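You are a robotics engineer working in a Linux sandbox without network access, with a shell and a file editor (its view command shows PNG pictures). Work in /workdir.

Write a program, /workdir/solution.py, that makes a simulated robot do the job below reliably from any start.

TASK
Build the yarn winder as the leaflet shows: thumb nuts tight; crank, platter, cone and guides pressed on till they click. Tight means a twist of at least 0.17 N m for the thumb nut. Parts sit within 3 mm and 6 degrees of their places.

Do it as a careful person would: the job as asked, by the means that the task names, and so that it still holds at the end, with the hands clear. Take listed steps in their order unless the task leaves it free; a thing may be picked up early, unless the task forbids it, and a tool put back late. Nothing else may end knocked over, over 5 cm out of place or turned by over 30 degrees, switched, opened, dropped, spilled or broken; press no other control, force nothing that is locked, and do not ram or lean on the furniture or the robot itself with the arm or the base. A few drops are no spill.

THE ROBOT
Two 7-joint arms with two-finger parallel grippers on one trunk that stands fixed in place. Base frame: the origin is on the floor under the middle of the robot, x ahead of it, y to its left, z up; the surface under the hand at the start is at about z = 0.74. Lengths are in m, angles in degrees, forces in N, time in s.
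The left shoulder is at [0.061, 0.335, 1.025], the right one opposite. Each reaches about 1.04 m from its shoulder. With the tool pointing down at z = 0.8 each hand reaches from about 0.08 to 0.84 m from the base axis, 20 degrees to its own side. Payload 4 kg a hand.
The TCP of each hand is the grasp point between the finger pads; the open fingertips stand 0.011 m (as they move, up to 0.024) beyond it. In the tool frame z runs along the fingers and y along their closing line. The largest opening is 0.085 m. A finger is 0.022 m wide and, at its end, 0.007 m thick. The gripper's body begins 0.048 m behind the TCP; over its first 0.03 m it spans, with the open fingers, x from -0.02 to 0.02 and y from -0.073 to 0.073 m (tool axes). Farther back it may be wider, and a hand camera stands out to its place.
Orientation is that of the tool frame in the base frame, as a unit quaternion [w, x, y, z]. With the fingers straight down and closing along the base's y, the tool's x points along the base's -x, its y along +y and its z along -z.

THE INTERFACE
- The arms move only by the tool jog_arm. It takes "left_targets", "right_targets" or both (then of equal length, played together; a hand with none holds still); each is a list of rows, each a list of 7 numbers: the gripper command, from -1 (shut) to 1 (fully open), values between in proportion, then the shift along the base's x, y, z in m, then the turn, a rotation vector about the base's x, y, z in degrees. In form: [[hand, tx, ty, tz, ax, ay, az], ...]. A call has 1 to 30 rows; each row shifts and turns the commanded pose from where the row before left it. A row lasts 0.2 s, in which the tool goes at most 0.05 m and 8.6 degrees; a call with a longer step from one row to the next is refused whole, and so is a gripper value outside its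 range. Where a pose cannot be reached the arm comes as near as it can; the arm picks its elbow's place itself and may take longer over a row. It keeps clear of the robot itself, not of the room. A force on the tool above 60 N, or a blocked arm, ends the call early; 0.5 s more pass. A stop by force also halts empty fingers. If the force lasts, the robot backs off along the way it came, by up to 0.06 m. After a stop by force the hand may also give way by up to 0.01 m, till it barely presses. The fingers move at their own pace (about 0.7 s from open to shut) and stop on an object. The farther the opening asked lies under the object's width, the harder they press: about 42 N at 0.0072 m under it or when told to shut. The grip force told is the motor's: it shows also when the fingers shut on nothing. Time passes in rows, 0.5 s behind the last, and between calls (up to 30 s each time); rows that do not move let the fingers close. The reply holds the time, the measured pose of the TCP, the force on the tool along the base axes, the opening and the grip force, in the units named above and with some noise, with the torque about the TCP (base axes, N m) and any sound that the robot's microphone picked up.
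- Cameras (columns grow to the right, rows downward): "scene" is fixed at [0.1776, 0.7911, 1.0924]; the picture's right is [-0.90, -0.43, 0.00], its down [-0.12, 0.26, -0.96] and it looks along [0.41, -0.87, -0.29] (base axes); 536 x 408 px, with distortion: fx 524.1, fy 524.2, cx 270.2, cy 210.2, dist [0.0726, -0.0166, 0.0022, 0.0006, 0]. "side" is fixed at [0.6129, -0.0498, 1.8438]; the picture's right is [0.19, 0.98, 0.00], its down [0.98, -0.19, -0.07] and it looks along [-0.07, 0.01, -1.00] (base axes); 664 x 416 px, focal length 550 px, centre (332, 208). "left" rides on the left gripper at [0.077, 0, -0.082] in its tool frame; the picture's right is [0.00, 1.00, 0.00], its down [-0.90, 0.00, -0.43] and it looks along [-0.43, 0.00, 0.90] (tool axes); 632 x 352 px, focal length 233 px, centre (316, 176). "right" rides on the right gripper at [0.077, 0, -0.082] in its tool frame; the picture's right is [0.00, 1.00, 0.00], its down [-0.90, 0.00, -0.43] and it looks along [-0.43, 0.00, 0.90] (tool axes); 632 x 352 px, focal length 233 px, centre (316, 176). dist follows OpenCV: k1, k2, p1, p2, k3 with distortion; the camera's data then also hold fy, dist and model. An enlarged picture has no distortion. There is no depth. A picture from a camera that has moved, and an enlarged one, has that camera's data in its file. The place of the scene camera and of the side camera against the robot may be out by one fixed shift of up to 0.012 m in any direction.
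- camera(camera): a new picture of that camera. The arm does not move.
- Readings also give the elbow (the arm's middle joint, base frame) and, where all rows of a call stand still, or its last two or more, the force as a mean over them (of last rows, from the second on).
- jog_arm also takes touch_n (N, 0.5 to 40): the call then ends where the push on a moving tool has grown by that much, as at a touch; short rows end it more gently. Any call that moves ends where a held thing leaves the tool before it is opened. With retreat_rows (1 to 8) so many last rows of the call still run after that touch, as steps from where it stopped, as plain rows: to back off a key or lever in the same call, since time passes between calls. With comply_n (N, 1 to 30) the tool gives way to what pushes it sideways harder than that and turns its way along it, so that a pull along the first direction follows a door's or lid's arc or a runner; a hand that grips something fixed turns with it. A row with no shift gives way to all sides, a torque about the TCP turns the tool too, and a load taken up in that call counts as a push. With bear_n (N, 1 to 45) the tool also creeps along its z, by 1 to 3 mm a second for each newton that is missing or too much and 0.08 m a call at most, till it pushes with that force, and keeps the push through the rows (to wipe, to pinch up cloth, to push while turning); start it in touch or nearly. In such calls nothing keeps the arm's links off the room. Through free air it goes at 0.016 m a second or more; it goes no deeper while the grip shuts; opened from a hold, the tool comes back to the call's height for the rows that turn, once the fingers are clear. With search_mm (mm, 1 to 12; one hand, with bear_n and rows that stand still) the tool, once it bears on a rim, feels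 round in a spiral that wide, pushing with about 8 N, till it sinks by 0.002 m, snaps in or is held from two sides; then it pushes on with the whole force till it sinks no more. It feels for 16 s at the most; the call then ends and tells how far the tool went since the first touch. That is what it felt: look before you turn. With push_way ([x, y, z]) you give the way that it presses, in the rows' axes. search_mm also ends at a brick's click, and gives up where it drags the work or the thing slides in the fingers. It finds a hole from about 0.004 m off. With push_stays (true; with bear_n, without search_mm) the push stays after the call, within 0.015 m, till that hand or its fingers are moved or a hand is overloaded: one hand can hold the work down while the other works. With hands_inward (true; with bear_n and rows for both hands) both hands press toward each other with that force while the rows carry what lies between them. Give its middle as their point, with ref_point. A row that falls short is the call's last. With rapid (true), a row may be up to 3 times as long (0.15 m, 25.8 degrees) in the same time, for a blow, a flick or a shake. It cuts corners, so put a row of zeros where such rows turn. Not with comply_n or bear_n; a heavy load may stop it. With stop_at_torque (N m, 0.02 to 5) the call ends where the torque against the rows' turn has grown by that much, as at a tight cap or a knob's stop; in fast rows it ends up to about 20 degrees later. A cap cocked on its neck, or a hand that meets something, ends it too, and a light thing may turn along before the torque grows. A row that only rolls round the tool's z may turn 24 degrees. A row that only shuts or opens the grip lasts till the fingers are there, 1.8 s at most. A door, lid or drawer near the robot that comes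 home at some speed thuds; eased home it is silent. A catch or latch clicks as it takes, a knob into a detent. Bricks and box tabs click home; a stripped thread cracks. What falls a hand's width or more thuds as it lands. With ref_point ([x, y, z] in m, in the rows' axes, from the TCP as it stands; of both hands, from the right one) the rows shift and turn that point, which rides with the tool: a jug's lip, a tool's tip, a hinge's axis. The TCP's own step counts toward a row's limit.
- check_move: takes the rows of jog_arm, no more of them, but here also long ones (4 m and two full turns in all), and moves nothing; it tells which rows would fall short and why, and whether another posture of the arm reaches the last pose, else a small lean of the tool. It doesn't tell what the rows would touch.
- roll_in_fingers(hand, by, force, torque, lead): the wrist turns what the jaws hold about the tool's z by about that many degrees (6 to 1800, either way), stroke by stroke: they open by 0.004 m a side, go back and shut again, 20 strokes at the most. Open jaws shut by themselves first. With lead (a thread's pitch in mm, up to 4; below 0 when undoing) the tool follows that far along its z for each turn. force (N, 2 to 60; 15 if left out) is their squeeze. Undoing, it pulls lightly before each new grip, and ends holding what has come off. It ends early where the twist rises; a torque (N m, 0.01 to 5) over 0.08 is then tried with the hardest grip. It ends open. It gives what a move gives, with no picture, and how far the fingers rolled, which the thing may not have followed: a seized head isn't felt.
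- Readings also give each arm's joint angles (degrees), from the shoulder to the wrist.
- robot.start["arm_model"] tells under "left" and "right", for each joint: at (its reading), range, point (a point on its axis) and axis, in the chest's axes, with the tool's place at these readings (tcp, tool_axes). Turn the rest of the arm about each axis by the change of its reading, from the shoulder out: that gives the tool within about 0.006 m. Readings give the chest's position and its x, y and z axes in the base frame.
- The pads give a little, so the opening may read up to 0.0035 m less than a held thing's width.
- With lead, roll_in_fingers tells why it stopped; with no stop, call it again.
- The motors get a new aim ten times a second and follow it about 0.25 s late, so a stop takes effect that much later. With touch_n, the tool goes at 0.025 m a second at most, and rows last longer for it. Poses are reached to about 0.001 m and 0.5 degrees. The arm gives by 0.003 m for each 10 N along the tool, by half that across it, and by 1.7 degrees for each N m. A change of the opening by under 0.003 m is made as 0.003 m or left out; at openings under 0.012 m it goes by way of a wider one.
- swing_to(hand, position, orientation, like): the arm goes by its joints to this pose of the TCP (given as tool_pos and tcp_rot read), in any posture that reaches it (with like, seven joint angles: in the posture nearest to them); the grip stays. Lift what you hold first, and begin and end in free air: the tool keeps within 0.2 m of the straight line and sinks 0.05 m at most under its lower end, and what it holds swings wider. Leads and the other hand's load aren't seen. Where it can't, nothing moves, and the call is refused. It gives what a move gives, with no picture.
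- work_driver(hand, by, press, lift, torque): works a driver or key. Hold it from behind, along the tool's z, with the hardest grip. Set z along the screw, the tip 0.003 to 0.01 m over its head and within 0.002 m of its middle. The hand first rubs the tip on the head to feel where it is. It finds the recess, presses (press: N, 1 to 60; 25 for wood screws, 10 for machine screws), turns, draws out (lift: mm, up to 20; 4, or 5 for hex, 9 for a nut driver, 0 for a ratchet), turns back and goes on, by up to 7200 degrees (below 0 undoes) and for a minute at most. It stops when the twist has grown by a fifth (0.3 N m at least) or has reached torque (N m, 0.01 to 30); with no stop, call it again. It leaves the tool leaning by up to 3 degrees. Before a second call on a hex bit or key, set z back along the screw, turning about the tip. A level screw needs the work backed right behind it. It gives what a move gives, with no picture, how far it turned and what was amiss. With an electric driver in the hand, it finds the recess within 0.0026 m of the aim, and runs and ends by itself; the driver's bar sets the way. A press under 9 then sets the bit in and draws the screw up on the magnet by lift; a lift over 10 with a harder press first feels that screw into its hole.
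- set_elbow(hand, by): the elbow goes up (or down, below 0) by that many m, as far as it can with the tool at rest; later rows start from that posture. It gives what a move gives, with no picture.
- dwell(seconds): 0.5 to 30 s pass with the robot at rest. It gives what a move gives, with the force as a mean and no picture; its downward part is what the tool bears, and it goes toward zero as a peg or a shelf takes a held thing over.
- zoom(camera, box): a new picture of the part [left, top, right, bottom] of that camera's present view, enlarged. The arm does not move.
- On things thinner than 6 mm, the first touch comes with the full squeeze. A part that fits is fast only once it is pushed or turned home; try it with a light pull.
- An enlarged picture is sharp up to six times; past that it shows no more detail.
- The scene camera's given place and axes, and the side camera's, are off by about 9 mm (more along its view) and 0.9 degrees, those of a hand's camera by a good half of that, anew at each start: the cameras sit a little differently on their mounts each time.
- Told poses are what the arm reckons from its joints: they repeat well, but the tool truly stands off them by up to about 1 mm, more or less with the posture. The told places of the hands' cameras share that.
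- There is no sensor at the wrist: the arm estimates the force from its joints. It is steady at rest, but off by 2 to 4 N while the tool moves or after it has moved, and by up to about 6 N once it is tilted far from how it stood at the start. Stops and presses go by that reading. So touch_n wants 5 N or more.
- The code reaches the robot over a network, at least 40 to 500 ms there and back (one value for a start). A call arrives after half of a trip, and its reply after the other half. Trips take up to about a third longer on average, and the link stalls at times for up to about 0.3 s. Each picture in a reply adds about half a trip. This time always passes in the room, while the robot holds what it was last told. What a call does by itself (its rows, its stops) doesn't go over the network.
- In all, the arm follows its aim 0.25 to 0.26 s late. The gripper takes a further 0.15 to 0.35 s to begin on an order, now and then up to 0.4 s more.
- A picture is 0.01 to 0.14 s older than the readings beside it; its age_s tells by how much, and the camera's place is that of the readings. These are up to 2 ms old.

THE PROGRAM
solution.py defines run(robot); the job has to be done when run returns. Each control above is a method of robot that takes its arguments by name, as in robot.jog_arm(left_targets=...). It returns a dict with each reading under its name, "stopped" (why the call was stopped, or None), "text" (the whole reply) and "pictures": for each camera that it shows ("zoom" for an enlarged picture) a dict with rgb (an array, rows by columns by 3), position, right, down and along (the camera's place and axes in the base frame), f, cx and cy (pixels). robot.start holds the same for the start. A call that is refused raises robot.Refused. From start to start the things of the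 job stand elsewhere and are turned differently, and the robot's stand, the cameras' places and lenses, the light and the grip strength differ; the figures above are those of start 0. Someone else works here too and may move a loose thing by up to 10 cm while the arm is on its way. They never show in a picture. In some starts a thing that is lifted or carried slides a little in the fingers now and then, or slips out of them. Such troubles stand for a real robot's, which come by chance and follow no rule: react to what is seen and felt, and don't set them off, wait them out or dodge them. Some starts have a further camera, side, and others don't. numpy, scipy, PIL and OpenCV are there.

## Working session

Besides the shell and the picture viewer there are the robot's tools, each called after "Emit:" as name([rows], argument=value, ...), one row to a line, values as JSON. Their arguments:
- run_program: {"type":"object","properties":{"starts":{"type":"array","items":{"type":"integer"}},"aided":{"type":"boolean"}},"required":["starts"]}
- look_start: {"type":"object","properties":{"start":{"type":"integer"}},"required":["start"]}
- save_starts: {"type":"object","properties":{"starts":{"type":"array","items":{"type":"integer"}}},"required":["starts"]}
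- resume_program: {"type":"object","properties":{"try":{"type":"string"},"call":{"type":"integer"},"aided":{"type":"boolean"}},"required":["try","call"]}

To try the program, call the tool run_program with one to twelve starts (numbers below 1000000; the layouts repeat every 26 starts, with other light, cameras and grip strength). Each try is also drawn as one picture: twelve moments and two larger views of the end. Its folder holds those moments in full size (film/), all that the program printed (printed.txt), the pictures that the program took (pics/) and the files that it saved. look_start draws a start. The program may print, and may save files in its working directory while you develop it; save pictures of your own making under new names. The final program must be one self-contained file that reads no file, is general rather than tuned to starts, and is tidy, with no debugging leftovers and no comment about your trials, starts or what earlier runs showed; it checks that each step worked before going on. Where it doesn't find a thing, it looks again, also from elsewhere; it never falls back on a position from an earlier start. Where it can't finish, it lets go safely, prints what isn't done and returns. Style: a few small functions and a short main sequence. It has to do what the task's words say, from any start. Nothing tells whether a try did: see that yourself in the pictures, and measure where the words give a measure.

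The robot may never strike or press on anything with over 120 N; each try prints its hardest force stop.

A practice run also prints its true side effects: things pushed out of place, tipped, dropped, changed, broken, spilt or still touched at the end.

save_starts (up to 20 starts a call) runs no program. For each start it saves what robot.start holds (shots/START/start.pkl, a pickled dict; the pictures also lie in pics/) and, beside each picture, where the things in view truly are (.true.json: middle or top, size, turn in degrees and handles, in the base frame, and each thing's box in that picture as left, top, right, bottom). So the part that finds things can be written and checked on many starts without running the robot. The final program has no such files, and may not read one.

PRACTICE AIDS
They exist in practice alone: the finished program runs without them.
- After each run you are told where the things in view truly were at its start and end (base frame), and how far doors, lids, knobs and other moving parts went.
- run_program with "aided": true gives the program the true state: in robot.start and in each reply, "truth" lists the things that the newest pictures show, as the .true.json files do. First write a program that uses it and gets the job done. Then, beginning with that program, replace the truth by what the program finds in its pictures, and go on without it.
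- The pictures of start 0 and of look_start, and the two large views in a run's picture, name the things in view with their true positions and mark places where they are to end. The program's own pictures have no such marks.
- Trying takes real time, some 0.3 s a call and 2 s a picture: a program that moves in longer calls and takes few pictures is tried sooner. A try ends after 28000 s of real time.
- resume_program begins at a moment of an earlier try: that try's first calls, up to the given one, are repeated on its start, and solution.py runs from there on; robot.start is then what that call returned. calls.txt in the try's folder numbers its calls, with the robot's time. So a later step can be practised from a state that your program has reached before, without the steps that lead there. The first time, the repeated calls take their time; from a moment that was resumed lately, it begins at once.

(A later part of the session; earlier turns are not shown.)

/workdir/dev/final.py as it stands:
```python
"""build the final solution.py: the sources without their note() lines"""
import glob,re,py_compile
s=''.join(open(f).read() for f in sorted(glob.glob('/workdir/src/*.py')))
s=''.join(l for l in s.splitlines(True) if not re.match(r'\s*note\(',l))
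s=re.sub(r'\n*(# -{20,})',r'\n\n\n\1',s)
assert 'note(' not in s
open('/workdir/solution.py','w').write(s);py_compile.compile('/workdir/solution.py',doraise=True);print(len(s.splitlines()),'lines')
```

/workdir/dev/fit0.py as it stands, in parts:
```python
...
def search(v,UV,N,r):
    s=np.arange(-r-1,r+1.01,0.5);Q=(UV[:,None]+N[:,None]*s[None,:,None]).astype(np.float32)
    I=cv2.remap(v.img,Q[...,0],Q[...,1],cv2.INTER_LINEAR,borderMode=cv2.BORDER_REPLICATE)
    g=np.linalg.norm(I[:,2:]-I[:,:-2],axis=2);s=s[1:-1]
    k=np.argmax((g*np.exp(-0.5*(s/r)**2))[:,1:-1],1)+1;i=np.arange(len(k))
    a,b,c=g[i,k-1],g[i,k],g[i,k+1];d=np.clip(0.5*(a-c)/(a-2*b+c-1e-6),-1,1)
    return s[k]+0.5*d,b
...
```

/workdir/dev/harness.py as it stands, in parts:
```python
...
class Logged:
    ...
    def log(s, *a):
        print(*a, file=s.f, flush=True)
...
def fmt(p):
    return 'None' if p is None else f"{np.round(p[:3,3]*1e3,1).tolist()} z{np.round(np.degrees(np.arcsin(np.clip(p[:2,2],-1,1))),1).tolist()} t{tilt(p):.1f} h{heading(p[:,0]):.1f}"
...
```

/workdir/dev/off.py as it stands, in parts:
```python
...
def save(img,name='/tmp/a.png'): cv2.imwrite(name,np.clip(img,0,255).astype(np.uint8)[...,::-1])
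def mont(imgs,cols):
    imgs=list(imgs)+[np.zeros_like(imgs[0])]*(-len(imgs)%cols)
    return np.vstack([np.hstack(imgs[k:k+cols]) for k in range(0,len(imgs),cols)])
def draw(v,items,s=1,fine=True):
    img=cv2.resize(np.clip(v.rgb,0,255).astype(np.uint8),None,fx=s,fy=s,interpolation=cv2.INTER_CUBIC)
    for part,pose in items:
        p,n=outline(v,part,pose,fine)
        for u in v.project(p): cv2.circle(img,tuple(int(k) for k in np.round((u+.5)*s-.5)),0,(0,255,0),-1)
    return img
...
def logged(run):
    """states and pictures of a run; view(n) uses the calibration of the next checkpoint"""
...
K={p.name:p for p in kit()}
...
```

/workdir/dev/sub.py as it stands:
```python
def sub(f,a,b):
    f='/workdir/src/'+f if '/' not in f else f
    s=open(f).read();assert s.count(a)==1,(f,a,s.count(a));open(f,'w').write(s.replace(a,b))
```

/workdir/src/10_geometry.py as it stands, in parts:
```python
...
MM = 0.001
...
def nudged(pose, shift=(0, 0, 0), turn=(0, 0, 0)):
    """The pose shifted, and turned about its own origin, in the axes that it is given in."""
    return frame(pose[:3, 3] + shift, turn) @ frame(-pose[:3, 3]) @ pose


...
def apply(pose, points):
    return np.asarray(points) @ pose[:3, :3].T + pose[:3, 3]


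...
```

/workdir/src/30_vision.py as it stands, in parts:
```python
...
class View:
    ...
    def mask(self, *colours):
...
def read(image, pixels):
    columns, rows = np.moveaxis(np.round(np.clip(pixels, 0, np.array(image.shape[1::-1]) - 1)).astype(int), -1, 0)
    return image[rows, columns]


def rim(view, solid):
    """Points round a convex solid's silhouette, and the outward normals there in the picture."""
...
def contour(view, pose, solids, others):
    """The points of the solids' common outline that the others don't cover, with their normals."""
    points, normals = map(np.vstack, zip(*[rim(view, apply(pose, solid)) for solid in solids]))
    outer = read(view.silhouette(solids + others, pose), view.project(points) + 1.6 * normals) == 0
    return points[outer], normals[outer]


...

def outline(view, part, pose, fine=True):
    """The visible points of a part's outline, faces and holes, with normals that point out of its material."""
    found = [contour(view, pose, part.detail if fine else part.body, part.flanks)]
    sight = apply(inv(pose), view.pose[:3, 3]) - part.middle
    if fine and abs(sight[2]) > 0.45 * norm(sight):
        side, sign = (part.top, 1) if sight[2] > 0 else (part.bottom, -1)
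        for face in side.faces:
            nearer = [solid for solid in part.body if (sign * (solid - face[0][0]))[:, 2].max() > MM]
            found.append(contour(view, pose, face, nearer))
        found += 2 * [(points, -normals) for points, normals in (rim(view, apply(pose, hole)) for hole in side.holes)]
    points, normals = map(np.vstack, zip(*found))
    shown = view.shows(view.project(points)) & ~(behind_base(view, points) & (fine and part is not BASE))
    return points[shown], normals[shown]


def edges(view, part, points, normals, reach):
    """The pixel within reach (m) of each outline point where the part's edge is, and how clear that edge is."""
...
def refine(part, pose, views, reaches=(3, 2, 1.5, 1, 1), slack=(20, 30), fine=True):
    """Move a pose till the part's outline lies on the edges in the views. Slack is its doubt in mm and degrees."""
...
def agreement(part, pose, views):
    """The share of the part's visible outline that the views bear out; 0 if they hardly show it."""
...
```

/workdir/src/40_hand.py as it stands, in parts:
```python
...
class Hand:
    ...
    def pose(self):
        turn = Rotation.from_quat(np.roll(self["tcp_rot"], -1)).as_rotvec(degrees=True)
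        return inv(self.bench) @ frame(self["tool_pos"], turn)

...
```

```bash
cd /workdir; cat > /tmp/p.py <<'E'
exec(open('/workdir/dev/sub.py').read())
sub('30_vision.py','''    found = [contour(view, pose, part.detail if fine else part.body, part.flanks)]
    sight = apply(inv(pose), view.pose[:3, 3]) - part.middle
    if fine and abs(sight[2]) > 0.45 * norm(sight):
        side, sign = (part.top, 1) if sight[2] > 0 else (part.bottom, -1)
        for face in side.faces:
            nearer = [solid for solid in part.body if (sign * (solid - face[0][0]))[:, 2].max() > MM]
            found.append(contour(view, pose, face, nearer))
        found += 2 * [(points, -normals) for points, normals in (rim(view, apply(pose, hole)) for hole in side.holes)]
''','''    found = [contour(view, pose, part.detail if fine else part.body, part.flanks)]
    eye = apply(inv(pose), view.pose[:3, 3])
    side, sign = (part.top, 1) if eye[2] > part.middle[2] else (part.bottom, -1)
    for face in side.faces if fine and steep(eye - part.middle) else ():
        nearer = [solid for solid in part.body if (sign * (solid - face[0][0]))[:, 2].max() > MM]
        found.append(contour(view, pose, face, nearer))
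    holes = [rim(view, apply(pose, hole)) for hole in side.holes if fine and steep(eye - hole.mean(0))]
    found += 2 * [(points, -normals) for points, normals in holes]
''')
sub('30_vision.py','''def outline(view, part, pose, fine=True):''','''def steep(sight):
    """Whether a line of sight meets a level face steeply enough to show its edges."""
    return abs(sight[2]) > 0.45 * norm(sight)


def outline(view, part, pose, fine=True):''')
E
python3 /tmp/p.py
cat > /tmp/t.py <<'E'
exec(open('/workdir/dev/off.py').read())
import re
def parse(l):
    m=re.search(r'\[([-\d., ]+)\] z\[([-\d., ]+)\] t([\d.]+) h([-\d.]+)',l)
    xyz=np.array(eval(m.group(1)));zx,zy=eval(m.group(2));t=float(m.group(3));h=float(m.group(4))
    z=np.array([np.sin(np.radians(zx)),np.sin(np.radians(zy)),np.cos(np.radians(t))]);z/=norm(z)
    x=np.array([np.cos(np.radians(h)),np.sin(np.radians(h)),0.]);x[2]=-(x@z)/z[2];x/=norm(x)
    p=np.eye(4);p[:3,:3]=np.column_stack([x,np.cross(z,x),z]);p[:3,3]=xyz*MM;return p
ims=[]
for run in sys.argv[1:]:
    S,P,view=logged(run);L=open(f'/workdir/runs/{run}/log.txt').read().split('\n');pl=K['gear plate']
    for i,l in enumerate(L):
        if '# follow gear plate [' in l:
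            j=i
            while 'zoom' not in L[j]: j-=1
            n=int(L[j].split()[0]);v=view(n);g=parse(l)
            out=[]
            for dy in (0,4,-4):
                p=refine(pl,nudged(g,(0,dy*MM,0)),[v],(4,3,2,1.5,1,1),(5,5));out.append(f'{np.round(p[:3,3]*1e3,1)} {agreement(pl,p,[v]):.2f}')
            print(run,n,l.strip()[19:50],'|',' | '.join(out))
            if len(ims)<4: ims.append(draw(v,[(pl,refine(pl,g,[v],(4,3,2,1.5,1,1),(5,5)))]))
save(cv2.resize(mont(ims,2),None,fx=1.3,fy=1.3))
E
python3 /tmp/t.py 030_start22 030_start47 023_start22 030_start45 030_start13 023_start6
```

```text
030_start22 139  [135.0, -11.1, -5.1] z[0.0, 0. | [135.   -8.3  -4.8] 0.99 | [135.   -8.2  -4.8] 0.98 | [135.  -15.   -5.2] 0.68
030_start22 145  [134.2, -11.5, 45.5] z[0.1, 0. | [134.2 -11.5  45.5] 0.63 | [134.2  -6.6  45.5] 0.84 | [134.3 -15.1  45.4] 0.70
030_start22 149  [-0.3, -18.7, 60.0] z[0.1, 0.1 | [ -0.2 -20.3  60. ] 0.68 | [ -0.2 -13.3  60.1] 0.89 | [ -0.1 -21.7  60. ] 0.68
030_start22 234  [0.9, -22.7, 21.4] z[0.1, -0.2 | [  0.9 -22.8  21.4] 0.70 | [  0.9 -17.   21.7] 0.81 | [  0.9 -26.7  21.3] 0.73
030_start47 140  [134.8, -8.2, -4.3] z[0.0, 0.0 | [135.2  -8.3  -3.9] 1.00 | [135.2  -8.2  -3.9] 1.00 | [135.2  -8.4  -4. ] 1.00
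030_start47 146  [134.5, -9.9, 45.1] z[0.1, -0. | [134.8  -8.8  45.4] 0.88 | [134.7  -6.1  45.6] 0.64 | [134.7 -13.1  45.1] 0.59
030_start47 150  [-0.6, -19.2, 60.2] z[-0.2, 0. | [ -0.2 -16.8  60.6] 0.84 | [ -0.2 -16.3  60.8] 0.90 | [ -0.2 -23.7  60.5] 0.58
030_start47 181  [-0.8, -16.8, 22.4] z[0.2, -0. | [ -0.9 -17.   22.3] 0.83 | [ -0.9 -13.7  22.2] 0.73 | [ -0.8 -20.4  21.4] 0.70
023_start22 283  [134.6, -9.2, -4.6] z[0.3, 0.5 | [134.5  -7.8  -4.6] 0.99 | [134.5  -7.8  -4.6] 0.99 | [134.5  -8.   -4.7] 0.99
023_start22 289  [134.0, -9.5, 44.3] z[-0.1, 0. | [133.9  -9.   44.3] 0.75 | [133.8  -7.1  44.4] 0.72 | [134.1 -14.8  44.2] 0.66
023_start22 293  [-0.1, -18.7, 59.8] z[-0.4, 0. | [ -0.1 -17.4  59.7] 0.68 | [ -0.1 -15.3  59.8] 0.94 | [ -0.2 -23.   59.7] 0.72
023_start22 348  [-0.2, -19.9, 21.4] z[-0.1, 0. | [ -0.3 -17.   21.5] 0.79 | [ -0.3 -16.7  21.6] 0.81 | [ -0.2 -23.   21.3] 0.69
030_start45 143  [134.8, -8.7, -3.6] z[0.0, -0. | [135.2  -8.5  -4.4] 1.00 | [135.2  -8.5  -4.4] 1.00 | [135.2  -8.5  -4.4] 1.00
030_start45 149  [135.2, -8.9, 46.8] z[0.3, -0. | [135.5  -8.7  46.1] 0.92 | [135.5  -8.6  46.1] 0.92 | [135.5  -8.7  46.1] 0.92
030_start45 152  [-0.0, -17.5, 59.3] z[-0.7, -0 | [  0.3 -17.2  58.7] 0.85 | [  0.4 -17.1  58.5] 0.84 | [  0.3 -17.2  58.9] 0.82
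030_start45 159  [0.9, -18.0, 21.5] z[-0.2, -0. | [  0.9 -18.   21.4] 0.80 | [  1.  -16.8  19.5] 0.82 | [  1.  -18.6  21.6] 0.81
030_start13 139  [134.4, -7.8, -4.0] z[0.0, 0.0 | [135.1  -7.5  -4.2] 1.00 | [135.1  -7.5  -4.3] 1.00 | [135.1  -7.5  -4.2] 1.00
030_start13 145  [134.0, -7.9, 45.2] z[-1.6, 0. | [134.8  -7.6  45.4] 0.92 | [134.8  -7.6  45.3] 0.91 | [134.7  -7.7  45.3] 0.92
030_start13 148  [-0.2, -18.2, 60.1] z[-1.2, 0. | [  0.5 -18.   60.3] 0.83 | [  0.5 -18.   60.2] 0.83 | [  0.5 -18.   60.2] 0.84
030_start13 155  [-0.1, -18.1, 21.9] z[-0.2, 0. | [  0.4 -18.   21.8] 0.87 | [  0.4 -17.6  22.1] 0.88 | [ -0.  -18.5  20.1] 0.86
023_start6 284  [134.6, -8.6, -4.4] z[-0.2, 0. | [135.1  -8.8  -4.6] 1.00 | [135.1  -8.8  -4.6] 1.00 | [135.1  -8.8  -4.6] 1.00
023_start6 290  [133.4, -8.8, 44.5] z[-2.0, 0. | [133.9  -9.2  44.4] 0.94 | [133.8  -9.1  44.3] 0.94 | [133.9  -9.2  44.4] 0.93
023_start6 293  [-0.6, -16.5, 60.3] z[0.6, 0.7 | [ -0.2 -16.8  60.2] 0.87 | [  0.3 -16.8  61.1] 0.85 | [ -0.2 -16.9  60.1] 0.87
023_start6 300  [0.4, -17.2, 21.9] z[0.1, 0.4] | [  0.6 -17.1  21.8] 0.89 | [  0.7 -17.   21.9] 0.87 | [  0.6 -17.2  21.7] 0.88
```

```bash
cd /workdir; cat dev/tset.py | head -40; cat > /tmp/t2.py <<'E'
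exec(open('/tmp/t.py').read().split('ims=[]')[0])
S,P,view=logged('030_start46');nut=K['left thumb nut']
ims=[]
for n,l in ((168,'[72.5, 440.7, -24.0] z[-1.8, 16.5] t16.6 h162.4'),(300,'[0.5, -114.1, 34.7] z[-0.4, -0.0] t0.4 h14.9')):
    v=view(n);g=parse(l);p=refine(nut,g,[v],(4,3,2,1.5,1,1),(5,5));print(fmt(p),agreement(nut,p,[v]),v.exposure)
    ims+= [draw(v,[(nut,g)]),np.dstack([v.mask(*nut.colours)*255]*3).astype(np.uint8)]
save(cv2.resize(mont(ims,2),None,fx=1.2,fy=1.2))
E
python3 /tmp/t2.py; grep -n 'search.*thumb nut\|follow.*thumb' runs/030_start46/log.txt | cut -c1-150
```

```text
exec(open('/workdir/dev/off.py').read())
import re
pat=sys.argv[1];out=[]
def note(*a):
    out.append(a)
for f in sorted(glob.glob('/workdir/dev/set/*.pkl')):
    n=os.path.basename(f)[:-4]
    if not re.search(pat,n) or 'first' in n: continue
    d,b,V,Z=case(n);part=b.parts[d['part']];part.pose=None;out.clear();t=time.time()
    p=search(b,part,V,0.45)
    m=re.search(r'\[(.*?)\] z.* t([\d.]+)',d['found'] or '');old=np.array(eval(m.group(1))) if m else None
    same=p is not None and old is not None and norm(p[:3,3]*1e3-old)<5 and abs(tilt(p)-float(m.group(2)))<12
    print(n[4:],'same' if same else f'{fmt(p)} | old {old} {m and m.group(2)}',out[-1][-2],f'{out[-1][-1]:.2f}',out[-2][1:],f'{time.time()-t:.0f}s',flush=True)
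    pickle.dump(p,open(f'/tmp/res_{n}.pkl','wb'))
[71.1, 440.1, -31.0] z[0.6, 0.4] t0.7 h161.0 0.38679206 1.2311009374158135
[8.9, -115.0, 41.1] z[-38.5, 1.6] t38.5 h18.8 0.46110108 1.0373040561018319
58:   # search left thumb nut [73.0, 439.8, -23.3] z[-4.4, 19.6] t20.1 h12.1 stands 0.89
60:   # search right thumb nut [47.1, -437.0, -22.3] z[0.3, -24.1] t24.1 h5.8 stands 0.82
242:   # search left thumb nut [72.5, 440.7, -25.1] z[-1.8, 16.5] t16.6 h11.2 hint 0.88
248:   # follow left thumb nut None 0
261:   # search left thumb nut None any 0.5
288:   # search right thumb nut [47.5, -437.2, -22.0] z[0.8, -24.6] t24.6 h14.2 hint 0.93
300:   # search left thumb nut None any 0.45
307:   # search left thumb nut [48.0, -438.0, -24.2] z[-0.1, -18.6] t18.6 h16.2 hint 0.9
313:   # follow left thumb nut [47.7, -438.5, -22.9] z[0.4, -20.1] t20.1 h3.2 0.91
321:   # follow left thumb nut [47.7, -436.9, 27.3] z[0.6, -23.5] t23.5 h3.2 0.94
329:   # follow left thumb nut [-0.4, 77.8, 49.6] z[0.2, -0.0] t0.2 h136.2 0.93
340:   # follow left thumb nut [0.1, 78.3, 34.5] z[0.2, -0.1] t0.2 h134.7 0.88
360:   # follow left thumb nut [0.2, 77.9, 28.0] z[0.0, 0.0] t0.0 h-1.7 0.87
396:   # search right thumb nut [157.4, 461.4, -27.0] z[-0.0, -0.0] t0.0 h12.8 stands 0.9
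403:   # search right thumb nut [157.2, 461.2, -26.0] z[-0.0, 0.0] t0.0 h15.1 hint 0.87
409:   # follow right thumb nut [157.2, 461.3, -26.0] z[-0.0, 0.0] t0.0 h165.3 0.87
417:   # follow right thumb nut [155.1, 453.6, 16.5] z[4.0, 19.1] t19.6 h165.6 0.77
423:   # follow right thumb nut [-0.8, -115.0, 49.7] z[2.4, 3.1] t4.0 h9.9 0.74
434:   # follow right thumb nut None 0
450:   # search right thumb nut None any 0.5
483:   # search right thumb nut [43.1, -182.4, -16.3] z[0.0, 0.0] t0.0 h9.8 stands 1.01
491:   # search right thumb nut [43.3, -182.2, -17.1] z[0.0, 0.0] t0.0 h8.2 hint 0.89
498:   # follow right thumb nut [43.5, -181.9, -16.5] z[0.0, 0.0] t0.0 h98.3 0.9
506:   # follow right thumb nut [43.1, -182.3, 32.9] z[0.9, 0.1] t0.9 h97.8 0.94
512:   # follow right thumb nut [-0.5, -113.9, 49.7] z[-0.1, 0.1] t0.1 h105.0 0.94
531:   # follow right thumb nut [-1.1, -114.4, 33.4] z[0.5, -0.4] t0.6 h105.7 0.88
551:   # follow right thumb nut [-1.4, -114.8, 27.7] z[-0.0, -0.0] t0.0 h2.4 0.84
```

View /tmp/a.png

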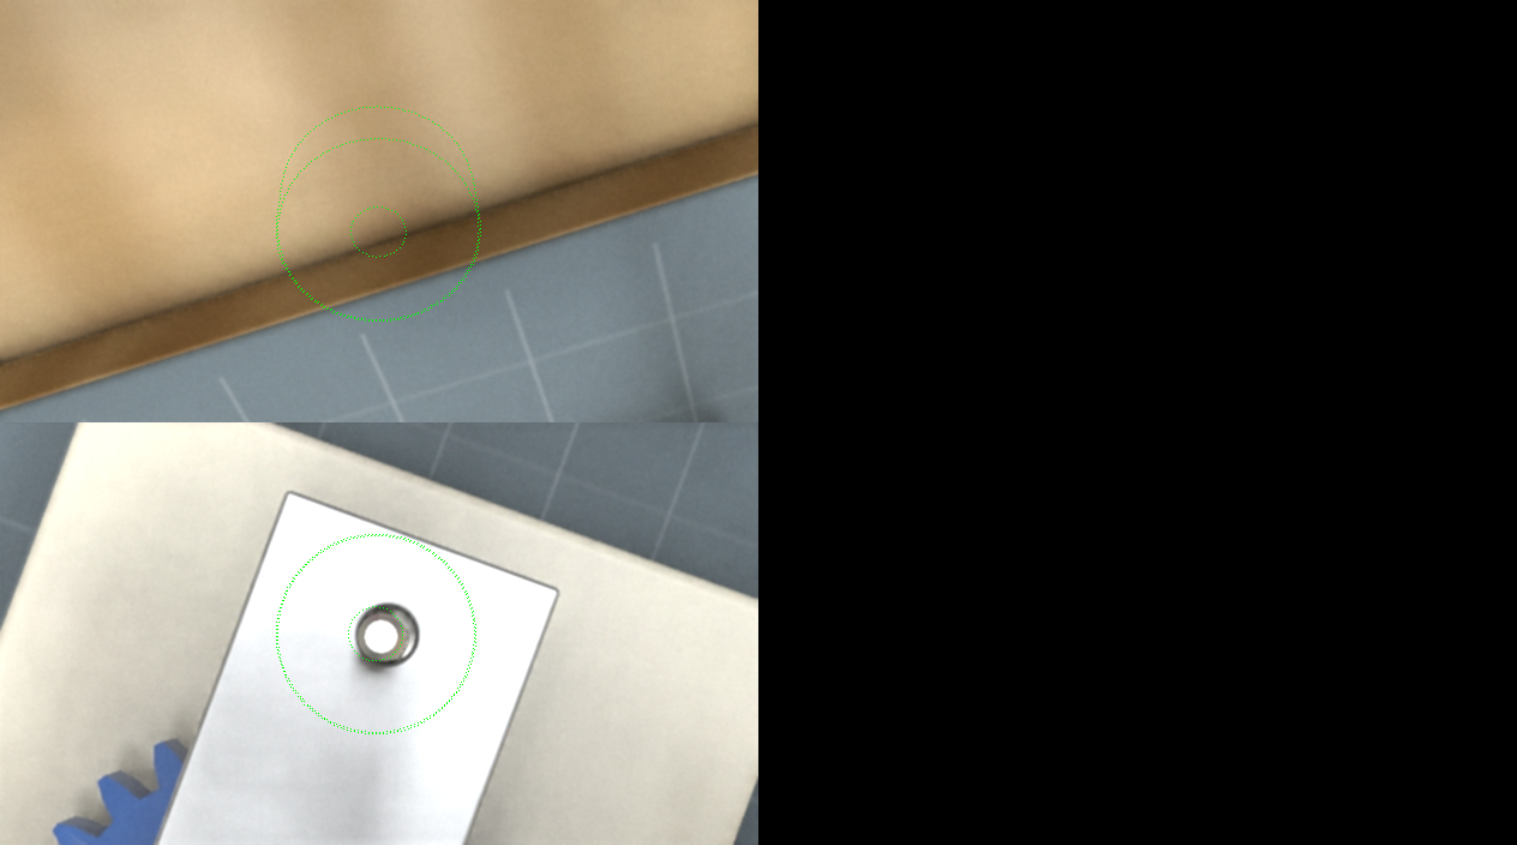

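```bash
cd /workdir; nproc; ls dev/set | wc -l; cat dev/tfirst.py; ls dev/set | head -80 | tr '\n' ' '
```

```text
2
138
"""first surveys: calibration from the saved views and search for all parts; compared with the run's result"""
exec(open('/workdir/dev/off.py').read())
import re
out=[]
def note(*a): out.append(a)
for f in sorted(glob.glob('/workdir/dev/set/*_first.pkl')):
    n=os.path.basename(f)[:-4]
    if not re.search(sys.argv[1],n): continue
    d,b,V,Z=case(n);old=[p.pose for p in b.parts];t=time.time()
    for p in b.parts: p.pose=None
    b.survey=lambda h:[];out.clear()
    b.find_parts(V)
    sc=[f'{o[-1]:.2f}{o[-2][0]}' for o in out if o[0]=='search']
    bad=[f'{p.name}: {fmt(p.pose)} old {fmt(o)}' for p,o in zip(b.parts,old) if p.pose is None or o is None or apart(p,p.pose,o)>0.004]
    print(n,sc,bad,f'{time.time()-t:.0f}s',flush=True)
015_start0_first.pkl 015_start10_first.pkl 015_start1_first.pkl 015_start2_first.pkl 015_start2_small-gear0.pkl 015_start2_small-gear1.pkl 015_start4_first.pkl 015_start4_idler-gear0.pkl 015_start5_first.pkl 015_start5_idler-gear0.pkl 015_start5_idler-gear2.pkl 018_start0_first.pkl 018_start1_first.pkl 018_start2_first.pkl 018_start2_idler-gear1.pkl 018_start4_first.pkl 019_start16_crank1.pkl 019_start16_far-yarn-guide1.pkl 019_start16_first.pkl 019_start16_gear-plate1.pkl 019_start16_idler-gear1.pkl 019_start16_large-gear1.pkl 019_start16_left-thumb-nut1.pkl 019_start16_platter1.pkl 019_start16_right-thumb-nut1.pkl 019_start16_small-gear1.pkl 019_start16_winding-cone1.pkl 019_start17_crank1.pkl 019_start17_far-yarn-guide1.pkl 019_start17_first.pkl 019_start17_gear-plate1.pkl 019_start17_idler-gear1.pkl 019_start17_large-gear1.pkl 019_start17_left-thumb-nut1.pkl 019_start17_platter1.pkl 019_start17_right-thumb-nut1.pkl 019_start17_small-gear1.pkl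 019_start17_winding-cone1.pkl 019_start18_crank1.pkl 019_start18_crank2.pkl 019_start18_far-yarn-guide1.pkl 019_start18_first.pkl 019_start18_gear-plate1.pkl 019_start18_idler-gear1.pkl 019_start18_large-gear1.pkl 019_start18_left-thumb-nut1.pkl 019_start18_platter1.pkl 019_start18_right-thumb-nut1.pkl 019_start18_small-gear1.pkl 019_start18_winding-cone1.pkl 019_start19_crank1.pkl 019_start19_far-yarn-guide1.pkl 019_start19_first.pkl 019_start19_gear-plate1.pkl 019_start19_idler-gear1.pkl 019_start19_large-gear1.pkl 019_start19_left-thumb-nut1.pkl 019_start19_left-thumb-nut2.pkl 019_start19_platter1.pkl 019_start19_right-thumb-nut1.pkl 019_start19_small-gear1.pkl 019_start19_winding-cone1.pkl 019_start20_crank1.pkl 019_start20_far-yarn-guide1.pkl 019_start20_first.pkl 019_start20_gear-plate1.pkl 019_start20_idler-gear2.pkl 019_start20_large-gear1.pkl 019_start20_left-thumb-nut2.pkl 019_start20_platter1.pkl 019_start20_right-thumb-nut1.pkl 019_start20_right-thumb-nut3.pkl 019_start20_right-thumb-nut4.pkl 019_start20_small-gear1.pkl 019_start20_winding-cone1.pkl 019_start21_crank1.pkl 019_start21_far-yarn-guide1.pkl 019_start21_first.pkl 019_start21_gear-plate1.pkl 019_start21_idler-gear1.pkl 
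```

```bash
cd /workdir; export OMP_NUM_THREADS=1 OPENBLAS_NUM_THREADS=1; (timeout 560 python3 dev/tset.py 'gear-plate|019_start1[6-8].*(nut|idler|platter)' > /tmp/r1.txt 2>&1 &) ; timeout 560 python3 dev/tfirst.py '019_start(16|18|20)|020_start(3|22)_' > /tmp/r2.txt 2>&1; sleep 5; cut -c1-200 /tmp/r1.txt /tmp/r2.txt
```

```text
start16_gear-plate1 same stands 1.00 (15515, 20) 12s
start16_idler-gear1 same any 0.98 (438, 5) 44s
start16_left-thumb-nut1 same stands 0.90 (195, 4) 7s
start16_platter1 [-1.5, 44.0, 48.7] z[-11.2, 30.8] t33.2 h-7.6 | old None None stands 0.80 (26777, 26) 13s
start16_right-thumb-nut1 same stands 1.04 (363, 3) 5s
start17_gear-plate1 [91.7, -15.7, -11.1] z[-17.6, 0.3] t17.6 h0.3 | old [ 91.  -15.5 -11.8] 0.0 stands 0.96 (24386, 22) 16s
start17_idler-gear1 same stands 1.08 (544, 4) 12s
start17_left-thumb-nut1 same stands 0.99 (197, 3) 7s
start17_platter1 [-61.4, 5.0, -2.3] z[-48.0, 0.2] t48.0 h5.5 | old None None stands 0.89 (26458, 33) 14s
start17_right-thumb-nut1 same stands 0.97 (330, 4) 6s
start18_gear-plate1 same stands 0.92 (12609, 19) 8s
start18_idler-gear1 same stands 0.94 (453, 5) 12s
start18_left-thumb-nut1 same stands 0.94 (149, 3) 7s
start18_platter1 [-0.3, 37.4, 46.8] z[0.7, -25.2] t25.3 h54.8 | old None None stands 0.76 (15412, 14) 10s
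start18_right-thumb-nut1 same stands 0.78 (172, 4) 7s
start19_gear-plate1 same stands 1.00 (11642, 18) 10s
start20_gear-plate1 same stands 1.00 (8730, 18) 10s
start21_gear-plate1 same stands 0.86 (12319, 20) 12s
start13_gear-plate1 [86.1, -9.1, -15.8] z[0.0, -0.0] t0.0 h1.3 | old [ 89.5 149.6 -17.1] 0.0 stands 1.05 (15010, 21) 13s
start14_gear-plate1 same stands 1.02 (18992, 19) 11s
start22_gear-plate1 [82.5, -25.2, -16.4] z[0.0, 0.0] t0.0 h-1.0 | old [ 81.9 161.8 -16.8] 0.0 stands 1.01 (17459, 19) 12s
start23_gear-plate1 [79.5, -6.3, -15.4] z[0.0, -0.0] t0.0 h-0.2 | old [ 81.4  -7.5 -21.4] 0.0 stands 1.04 (13477, 18) 14s
start25_gear-plate1 [88.9, -17.3, -15.3] z[0.0, -0.0] t0.0 h0.1 | old [  88.6 -146.3  -17.1] 0.0 stands 0.95 (7219, 18) 8s
start3_gear-plate1 [87.2, -13.8, -15.4] z[0.0, -0.0] t0.0 h1.7 | old [ 91.1 160.1 -16.5] 0.0 stands 1.05 (14435, 18) 13s
start6_gear-plate1 [88.0, -18.1, -17.2] z[0.0, 0.0] t0.0 h2.1 | old [ 95.9 155.1 -16.6] 0.0 stands 0.96 (14844, 20) 17s
start7_gear-plate1 same stands 1.00 (10217, 17) 11s
019_start16_first ['1.01s', '0.90s', '0.89a', '1.06s', '1.03s', '1.01s', '0.92s', '0.91s', '0.97s', '0.87s', '0.83s'] [] 194s
```

```bash
cd /workdir; pkill -f tfirst; pkill -f tset; cp -r src dev/bak/src_v12; python3 dev/final.py; cp solution.py dev/bak/final_v12.py; python3 -m pyflakes solution.py 2>&1 | head
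```

```text
1591 lines
python3.13: No module named pyflakes
```

Emit:
run_program(starts=[50,51,52,53,54,55])

```text
start 50: the program ran to its end; ended at 1485 s after 469 calls; force stops 0; side effects: none; picture: runs/031_start50/film.png
truly, at the start (base frame, m): large gear middle [0.555, -0.224, 0.775], turned -18.0 degrees; idler gear middle [0.734, 0.449, 0.757], turned -7.0 degrees; small gear middle [0.56, 0.337, 0.775], turned 143.0 degrees; gear plate middle [0.773, 0.002, 0.765], turned -90.0 degrees; thumb nut middle [0.668, 0.32, 0.757], turned -138.0 degrees; yarn guide middle [0.733, 0.385, 0.803], turned -90.0 degrees; thumb nut middle [0.786, -0.342, 0.757], turned -137.0 degrees; yarn guide middle [0.733, -0.365, 0.803], turned -90.0 degrees; crank middle [0.559, -0.335, 0.761], turned 56.0 degrees; platter middle [0.611, 0.458, 0.762], turned 16.0 degrees; winding cone middle [0.702, -0.191, 0.768], turned -167.0 degrees; winder base middle [0.638, 0.01, 0.779], turned -90.0 degrees; yarn winder board middle [0.673, 0.01, 0.753], turned -90.0 degrees; pink tray middle [0.608, -0.545, 0.751], turned 0.0 degrees
truly, at the end (base frame, m): large gear middle [0.638, -0.049, 0.793], turned 3.0 degrees; idler gear middle [0.638, 0.008, 0.778], turned -118.0 degrees; small gear middle [0.639, 0.048, 0.793], turned 120.0 degrees; gear plate middle [0.639, -0.007, 0.792], turned -90.0 degrees; thumb nut middle [0.639, 0.088, 0.802], turned 159.0 degrees; yarn guide middle [0.675, 0.132, 0.807], turned -107.0 degrees; thumb nut middle [0.638, -0.104, 0.802], turned -103.0 degrees; yarn guide middle [0.603, 0.132, 0.807], turned -3.0 degrees; crank middle [0.638, -0.071, 0.831], turned -90.0 degrees; platter middle [0.639,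 0.048, 0.825], turned -89.0 degrees; winding cone middle [0.639, 0.048, 0.871], turned 101.0 degrees; pincushion middle [0.378, -0.75, 0.757], turned -90.0 degrees; pink tray middle [0.608, -0.545, 0.751], turned 0.0 degrees
Setback: the right thumb nut is not where it should be.
The yarn winder is built.

start 51: the program ran to its end; ended at 1282 s after 431 calls; force stops 0; side effects: none; picture: runs/031_start51/film.png
truly, at the start (base frame, m): large gear middle [0.478, -0.143, 0.775], turned -17.0 degrees; idler gear middle [0.754, 0.443, 0.76], turned 78.0 degrees; small gear middle [0.487, 0.452, 0.775], turned 102.0 degrees; gear plate middle [0.723, 0.102, 0.765], turned -90.0 degrees; thumb nut middle [0.609, 0.336, 0.757], turned 37.0 degrees; yarn guide middle [0.683, 0.485, 0.803], turned -90.0 degrees; thumb nut middle [0.722, -0.181, 0.757], turned 46.0 degrees; yarn guide middle [0.683, -0.265, 0.803], turned -90.0 degrees; crank middle [0.495, -0.031, 0.761], turned 98.0 degrees; platter middle [0.572, 0.47, 0.769], turned -172.0 degrees; winding cone middle [0.668, -0.088, 0.768], turned 52.0 degrees; winder base middle [0.588, 0.11, 0.779], turned -90.0 degrees; yarn winder board middle [0.623, 0.11, 0.753], turned -90.0 degrees
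truly, at the end (base frame, m): large gear middle [0.588, 0.05, 0.793], turned -19.0 degrees; idler gear middle [0.589, 0.107, 0.778], turned 40.0 degrees; small gear middle [0.588, 0.147, 0.793], turned 61.0 degrees; gear plate middle [0.588, 0.091, 0.792], turned -91.0 degrees; thumb nut middle [0.588, 0.188, 0.802], turned 53.0 degrees; yarn guide middle [0.625, 0.232, 0.807], turned -121.0 degrees; thumb nut middle [0.588, -0.004, 0.802], turned 43.0 degrees; yarn guide middle [0.553, 0.232, 0.807], turned -42.0 degrees; crank middle [0.588, 0.028, 0.831], turned -90.0 degrees; platter middle [0.588, 0.147, 0.825], turned 157.0 degrees; winding cone middle [0.588, 0.147, 0.871], turned 70.0 degrees; pincushion middle [0.328, -0.65, 0.757], turned -90.0 degrees; pink tray middle [0.558, -0.445, 0.751], turned 0.0 degrees
The yarn winder is built.

start 52: the program ran to its end; ended at 1352 s after 467 calls; force stops 0; side effects: none; picture: runs/031_start52/film.png
truly, at the start (base frame, m): large gear middle [0.488, -0.279, 0.775], turned 167.0 degrees; idler gear middle [0.793, 0.263, 0.755], turned 179.0 degrees; small gear middle [0.548, 0.372, 0.775], turned 164.0 degrees; gear plate middle [0.723, -0.048, 0.765], turned -90.0 degrees; thumb nut middle [0.711, 0.239, 0.757], turned -179.0 degrees; yarn guide middle [0.683, 0.335, 0.803], turned -90.0 degrees; thumb nut middle [0.656, -0.459, 0.757], turned 46.0 degrees; yarn guide middle [0.683, -0.415, 0.803], turned -90.0 degrees; crank middle [0.51, -0.383, 0.761], turned -105.0 degrees; platter middle [0.454, -0.017, 0.762], turned 41.0 degrees; winding cone middle [0.72, -0.229, 0.768], turned -159.0 degrees; pink tray middle [0.558, -0.595, 0.751], turned 0.0 degrees; winder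 base middle [0.588, -0.04, 0.779], turned -90.0 degrees; yarn winder board middle [0.623, -0.04, 0.753], turned -90.0 degrees
truly, at the end (base frame, m): large gear middle [0.588, -0.1, 0.793], turned -163.0 degrees; idler gear middle [0.589, -0.043, 0.778], turned 115.0 degrees; small gear middle [0.589, -0.003, 0.793], turned 119.0 degrees; gear plate middle [0.588, -0.059, 0.792], turned -90.0 degrees; thumb nut middle [0.589, 0.038, 0.802], turned 113.0 degrees; yarn guide middle [0.625, 0.082, 0.807], turned -120.0 degrees; thumb nut middle [0.588, -0.154, 0.802], turned 30.0 degrees; yarn guide middle [0.553, 0.082, 0.807], turned -1.0 degrees; crank middle [0.588, -0.122, 0.831], turned -91.0 degrees; platter middle [0.589, -0.003, 0.825], turned 169.0 degrees; winding cone middle [0.589, -0.003, 0.871], turned -44.0 degrees; pink tray middle [0.558, -0.595, 0.751], turned 0.0 degrees; pincushion middle [0.328, -0.8, 0.757], turned -90.0 degrees
Setback: the left thumb nut is not where it should be.
The yarn winder is built.

start 53: the program ran to its end; ended at 1448 s after 468 calls; force stops 0; side effects: none; picture: runs/031_start53/film.png
truly, at the start (base frame, m): large gear middle [0.498, -0.298, 0.775], turned 48.0 degrees; idler gear middle [0.725, 0.109, 0.76], turned 112.0 degrees; small gear middle [0.507, 0.109, 0.775], turned -102.0 degrees; gear plate middle [0.723, -0.098, 0.765], turned -90.0 degrees; thumb nut middle [0.603, 0.174, 0.757], turned 166.0 degrees; yarn guide middle [0.683, 0.285, 0.803], turned -90.0 degrees; thumb nut middle [0.644, -0.42, 0.757], turned -155.0 degrees; yarn guide middle [0.683, -0.465, 0.803], turned -90.0 degrees; crank middle [0.562, -0.389, 0.761], turned -174.0 degrees; platter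 middle [0.458, 0.008, 0.759], turned 156.0 degrees; winding cone middle [0.715, -0.27, 0.768], turned 67.0 degrees; winder base middle [0.588, -0.09, 0.779], turned -90.0 degrees; pink tray middle [0.558, -0.645, 0.751], turned 0.0 degrees; yarn winder board middle [0.623, -0.09, 0.753], turned -90.0 degrees
truly, at the end (base frame, m): large gear middle [0.588, -0.151, 0.793], turned 60.0 degrees; idler gear middle [0.589, -0.093, 0.778], turned 90.0 degrees; small gear middle [0.588, -0.053, 0.793], turned -119.0 degrees; gear plate middle [0.588, -0.109, 0.792], turned -90.0 degrees; thumb nut middle [0.589, -0.012, 0.802], turned 110.0 degrees; yarn guide middle [0.625, 0.032, 0.807], turned -112.0 degrees; thumb nut middle [0.588, -0.204, 0.802], turned -178.0 degrees; yarn guide middle [0.553, 0.032, 0.807], turned -34.0 degrees; crank middle [0.588, -0.172, 0.831], turned -90.0 degrees; platter middle [0.588, -0.053, 0.825], turned 149.0 degrees; winding cone middle [0.588, -0.053, 0.871], turned -92.0 degrees; pink tray middle [0.558, -0.645, 0.751], turned 0.0 degrees
Setback: the right arm was stopped: stopped in row 5 (right hand): the held thing left the tool; the commanded pose is now the measured one.
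The yarn winder is built.

start 54: the program ran to its end; ended at 1334 s after 464 calls; force stops 0; side effects: none; picture: runs/031_start54/film.png
truly, at the start (base frame, m): large gear middle [0.573, -0.094, 0.775], turned 20.0 degrees; idler gear middle [0.597, 0.405, 0.76], turned 17.0 degrees; small gear middle [0.486, 0.358, 0.775], turned 179.0 degrees; gear plate middle [0.723, 0.102, 0.765], turned -90.0 degrees; thumb nut middle [0.767, 0.399, 0.757], turned 165.0 degrees; yarn guide middle [0.683, 0.485, 0.803], turned -90.0 degrees; thumb nut middle [0.653, -0.159, 0.757], turned 6.0 degrees; yarn guide middle [0.683, -0.265, 0.803], turned -90.0 degrees; crank middle [0.46, -0.162, 0.757], turned 101.0 degrees; platter middle [0.508, 0.443, 0.769], turned -115.0 degrees; winding cone middle [0.738, -0.099, 0.768], turned 66.0 degrees; winder base middle [0.588, 0.11, 0.779], turned -90.0 degrees; yarn winder board middle [0.623, 0.11, 0.753], turned -90.0 degrees; pink tray middle [0.558, -0.445, 0.751], turned 0.0 degrees; yarn winder leaflet middle [0.87, 0.11, 0.873], turned -90.0 degrees
truly, at the end (base frame, m): large gear middle [0.589, 0.051, 0.793], turned 38.0 degrees; idler gear middle [0.588, 0.108, 0.778], turned -47.0 degrees; small gear middle [0.589, 0.148, 0.793], turned 155.0 degrees; gear plate middle [0.589, 0.093, 0.792], turned -90.0 degrees; thumb nut middle [0.589, 0.189, 0.802], turned 70.0 degrees; yarn guide middle [0.625, 0.232, 0.807], turned -121.0 degrees; thumb nut middle [0.588, -0.003, 0.802], turned 9.0 degrees; yarn guide middle [0.553, 0.233, 0.807], turned -89.0 degrees; crank middle [0.588, 0.029, 0.831], turned -91.0 degrees; platter middle [0.589, 0.148, 0.825], turned -143.0 degrees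; winding cone middle [0.589, 0.148, 0.871], turned 79.0 degrees; pincushion middle [0.328, -0.65, 0.757], turned -90.0 degrees; pink tray middle [0.558, -0.445, 0.751], turned 0.0 degrees
Setback: the near yarn guide is not on its seat.
The yarn winder is built.

start 55: the program ran to its end; ended at 1196 s after 433 calls; force stops 0; side effects: none; picture: runs/031_start55/film.png
truly, at the start (base frame, m): large gear middle [0.476, -0.159, 0.775], turned -151.0 degrees; idler gear middle [0.755, 0.371, 0.76], turned -121.0 degrees; small gear middle [0.486, 0.038, 0.775], turned -171.0 degrees; gear plate middle [0.723, 0.052, 0.765], turned -90.0 degrees; thumb nut middle [0.639, 0.372, 0.757], turned 59.0 degrees; yarn guide middle [0.683, 0.435, 0.803], turned -90.0 degrees; thumb nut middle [0.62, -0.307, 0.757], turned 25.0 degrees; yarn guide middle [0.683, -0.315, 0.803], turned -90.0 degrees; crank middle [0.545, -0.311, 0.761], turned 126.0 degrees; platter middle [0.46, 0.207, 0.759], turned -9.0 degrees; winding cone middle [0.688, -0.123, 0.768], turned -173.0 degrees; winder base middle [0.588, 0.06, 0.779], turned -90.0 degrees; pink tray middle [0.558, -0.495, 0.751], turned 0.0 degrees; yarn winder board middle [0.623, 0.06, 0.753], turned -90.0 degrees
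truly, at the end (base frame, m): large gear middle [0.589, 0.0, 0.793], turned -148.0 degrees; idler gear middle [0.589, 0.057, 0.778], turned -167.0 degrees; small gear middle [0.589, 0.097, 0.793], turned 179.0 degrees; gear plate middle [0.589, 0.042, 0.792], turned -90.0 degrees; thumb nut middle [0.588, 0.138, 0.802], turned -3.0 degrees; yarn guide middle [0.625, 0.182, 0.807], turned -119.0 degrees; thumb nut middle [0.588, -0.054, 0.802], turned 3.0 degrees; yarn guide middle [0.553, 0.182, 0.807], turned -60.0 degrees; crank middle [0.589, -0.021, 0.831], turned -90.0 degrees; platter middle [0.589, 0.097, 0.825], turned -7.0 degrees; winding cone middle [0.589, 0.097, 0.871], turned -118.0 degrees; pincushion middle [0.328, -0.7, 0.757], turned -90.0 degrees; pink tray middle [0.558, -0.495, 0.751], turned 0.0 degrees
The yarn winder is built.
```

View /workdir/runs/031_start54/film.png

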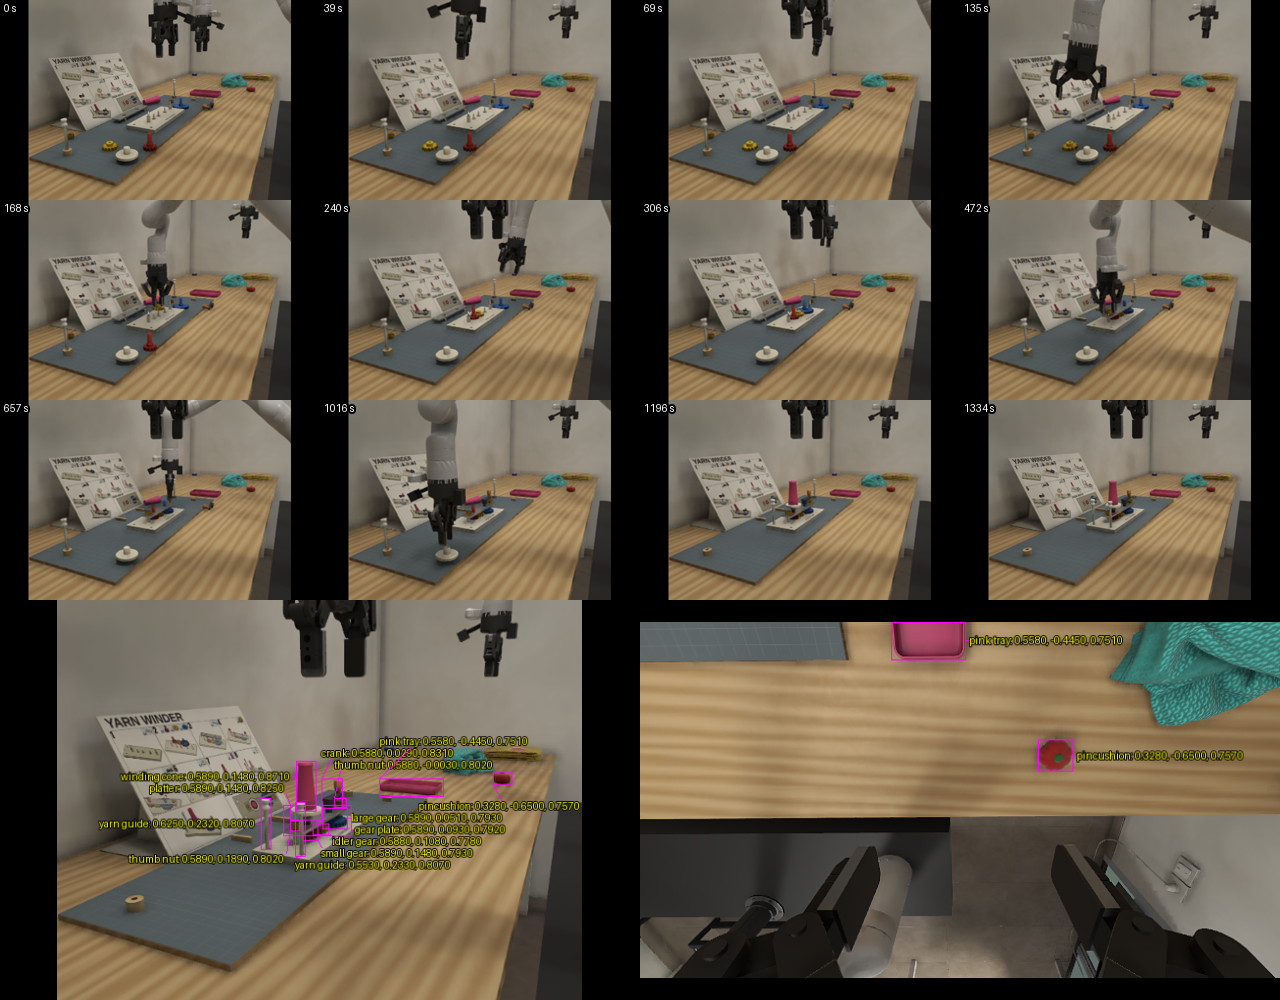

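```bash
cd /workdir; tail -62 runs/031_start54/calls.txt | cut -c1-260; ls runs/031_start54/pics | tail -30 | grep png
```

```text
402 1210.3 s dwell
403 1210.7 s zoom
404 1217.1 s swing_to
405 1218.0 s jog_arm
406 1218.2 s zoom
407 1220.3 s jog_arm
408 1221.7 s jog_arm
409 1224.4 s jog_arm
410 1226.1 s jog_arm
411 1228.2 s jog_arm
412 1228.5 s zoom
413 1230.8 s jog_arm
414 1232.7 s swing_to
415 1234.7 s swing_to
416 1237.0 s jog_arm
417 1238.7 s jog_arm
418 1239.0 s zoom
419 1239.3 s camera
420 1240.9 s jog_arm
421 1244.2 s jog_arm
422 1249.5 s jog_arm
423 1256.2 s jog_arm
424 1260.0 s jog_arm
425 1262.3 s jog_arm
426 1264.0 s jog_arm
427 1266.3 s jog_arm
428 1266.6 s zoom
429 1268.4 s jog_arm
430 1269.5 s jog_arm
431 1270.7 s jog_arm
432 1273.5 s swing_to
433 1276.2 s swing_to
434 1279.1 s swing_to
435 1280.3 s dwell
436 1280.7 s zoom
437 1286.9 s swing_to
438 1288.2 s dwell
439 1288.4 s zoom
440 1291.0 s swing_to
441 1291.9 s jog_arm
442 1292.1 s zoom
443 1294.2 s jog_arm
444 1295.4 s jog_arm
445 1298.3 s jog_arm
446 1300.0 s jog_arm
447 1301.9 s jog_arm
448 1302.2 s zoom
449 1304.8 s swing_to
450 1306.5 s jog_arm
451 1306.8 s zoom
452 1307.2 s camera
453 1308.7 s jog_arm
454 1312.1 s jog_arm
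455 1315.6 s jog_arm
456 1322.3 s jog_arm
457 1324.5 s jog_arm
458 1326.0 s jog_arm
459 1327.9 s jog_arm
460 1328.2 s zoom
461 1329.8 s jog_arm
462 1330.9 s jog_arm
463 1333.5 s swing_to
445_zoom.png
450_zoom.png
453_zoom.png
456_zoom.png
462_zoom.png
468_zoom.png
469_right.png
479_zoom.png
487_zoom.png
490_zoom.png
493_zoom.png
499_zoom.png
502_zoom.png
503_left.png
512_zoom.png
```

```bash
cd /workdir; cat > /tmp/g.py <<'E'
import glob,re,numpy as np
for f in sorted(glob.glob('/workdir/runs/*/log.txt')):
    if f.split('/')[3]<'019': continue
    L=open(f).read().split('\n');part=None
    for i,l in enumerate(L):
        m=re.search(r'# (?:plan|follow|search) (.*?) (\[|direct|stopover|None)',l)
        if m: part=m.group(1)
        if 'touch_n=20 ' in l and 'jog_arm' in l:
            j=i-1
            while '->' not in L[j]: j-=1
            pos=lambda s:np.array(eval(re.search(r'-> (\[.*?\])',s).group(1)))
            k=i;out=[]
            while re.search('touch_n=(20|32|40) ',L[k]):
                d=pos(L[k])-pos(L[j]);out.append(f"{np.hypot(*d[:2]):.1f}/{d[2]:.0f}{'S' if 'snap' in L[k] or 'click' in L[k] else ''}");k+=1
            if part and ('guide' in part) : print(f.split('/')[3],part[:4],l.split()[3],re.search(r' t[\d.]+ h[-\d.]+',L[j]).group(0),re.search(r' o[\d.]+',L[j]).group(0),out)
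E
python3 /tmp/g.py | grep -v ' far  l  t[0-9]\.' | head -70
```

```text
019_start20 far  r  t11.1 h-59.7  o15.6 ['4.2/-1S']
019_start21 far  r  t20.5 h-60.0  o15.5 ['3.6/-2S']
020_start14 near r  t10.4 h-45.3  o15.3 ['2.0/-0', '0.2/-2S']
020_start23 near r  t0.5 h-60.2  o15.1 ['0.4/-1S']
020_start25 near r  t33.2 h-14.8  o15.9 ['1.6/-14', '1.8/-14', '5.8/-20']
020_start25 near l  t0.2 h-105.0  o0.0 ['2.7/-1S']
020_start3 far  r  t24.0 h-47.6  o0.0 ['120.7/0']
020_start7 near r  t10.1 h-44.4  o15.6 ['4.5/-1', '3.7/-3S']
023_start13 near l  t0.1 h-120.0  o0.0 ['3.2/0', '3.6/-1S']
023_start22 near l  t0.3 h-104.9  o0.0 ['3.2/-1S']
023_start6 near l  t0.1 h-120.1  o0.0 ['0.6/-2S']
023_start9 near l  t0.2 h-105.0  o0.0 ['2.7/-0S']
024_start12 far  r  t0.2 h-75.2  o0.0 ['30.6/1']
024_start12 far  r  t0.2 h15.1  o0.0 ['30.4/0']
024_start12 far  r  t0.2 h-75.0  o0.0 ['29.6/0']
024_start25 near r  t0.1 h-74.9  o0.0 ['29.5/1']
024_start25 near r  t11.7 h149.6  o0.0 ['29.4/-0']
024_start9 far  r  t11.8 h-90.0  o0.0 ['140.9/-0']
030_start13 near r  t0.4 h-45.2  o16.0 ['3.7/-2S']
030_start2 near r  t20.0 h-44.9  o16.0 ['6.8/-2', '6.7/-3', '9.1/-19']
030_start2 near l  t0.5 h-105.0  o16.0 ['2.1/-0', '1.3/-14S']
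030_start22 near r  t10.2 h-44.7  o15.6 ['3.2/-2S']
030_start45 near r  t9.9 h-44.6  o15.5 ['1.2/-1S']
030_start46 near r  t0.1 h-44.7  o16.1 ['0.3/-1S']
030_start47 far  l  t10.4 h-105.0  o16.0 ['0.3/-1S']
030_start47 near r  t19.1 h-45.0  o15.6 ['2.8/-1S']
```

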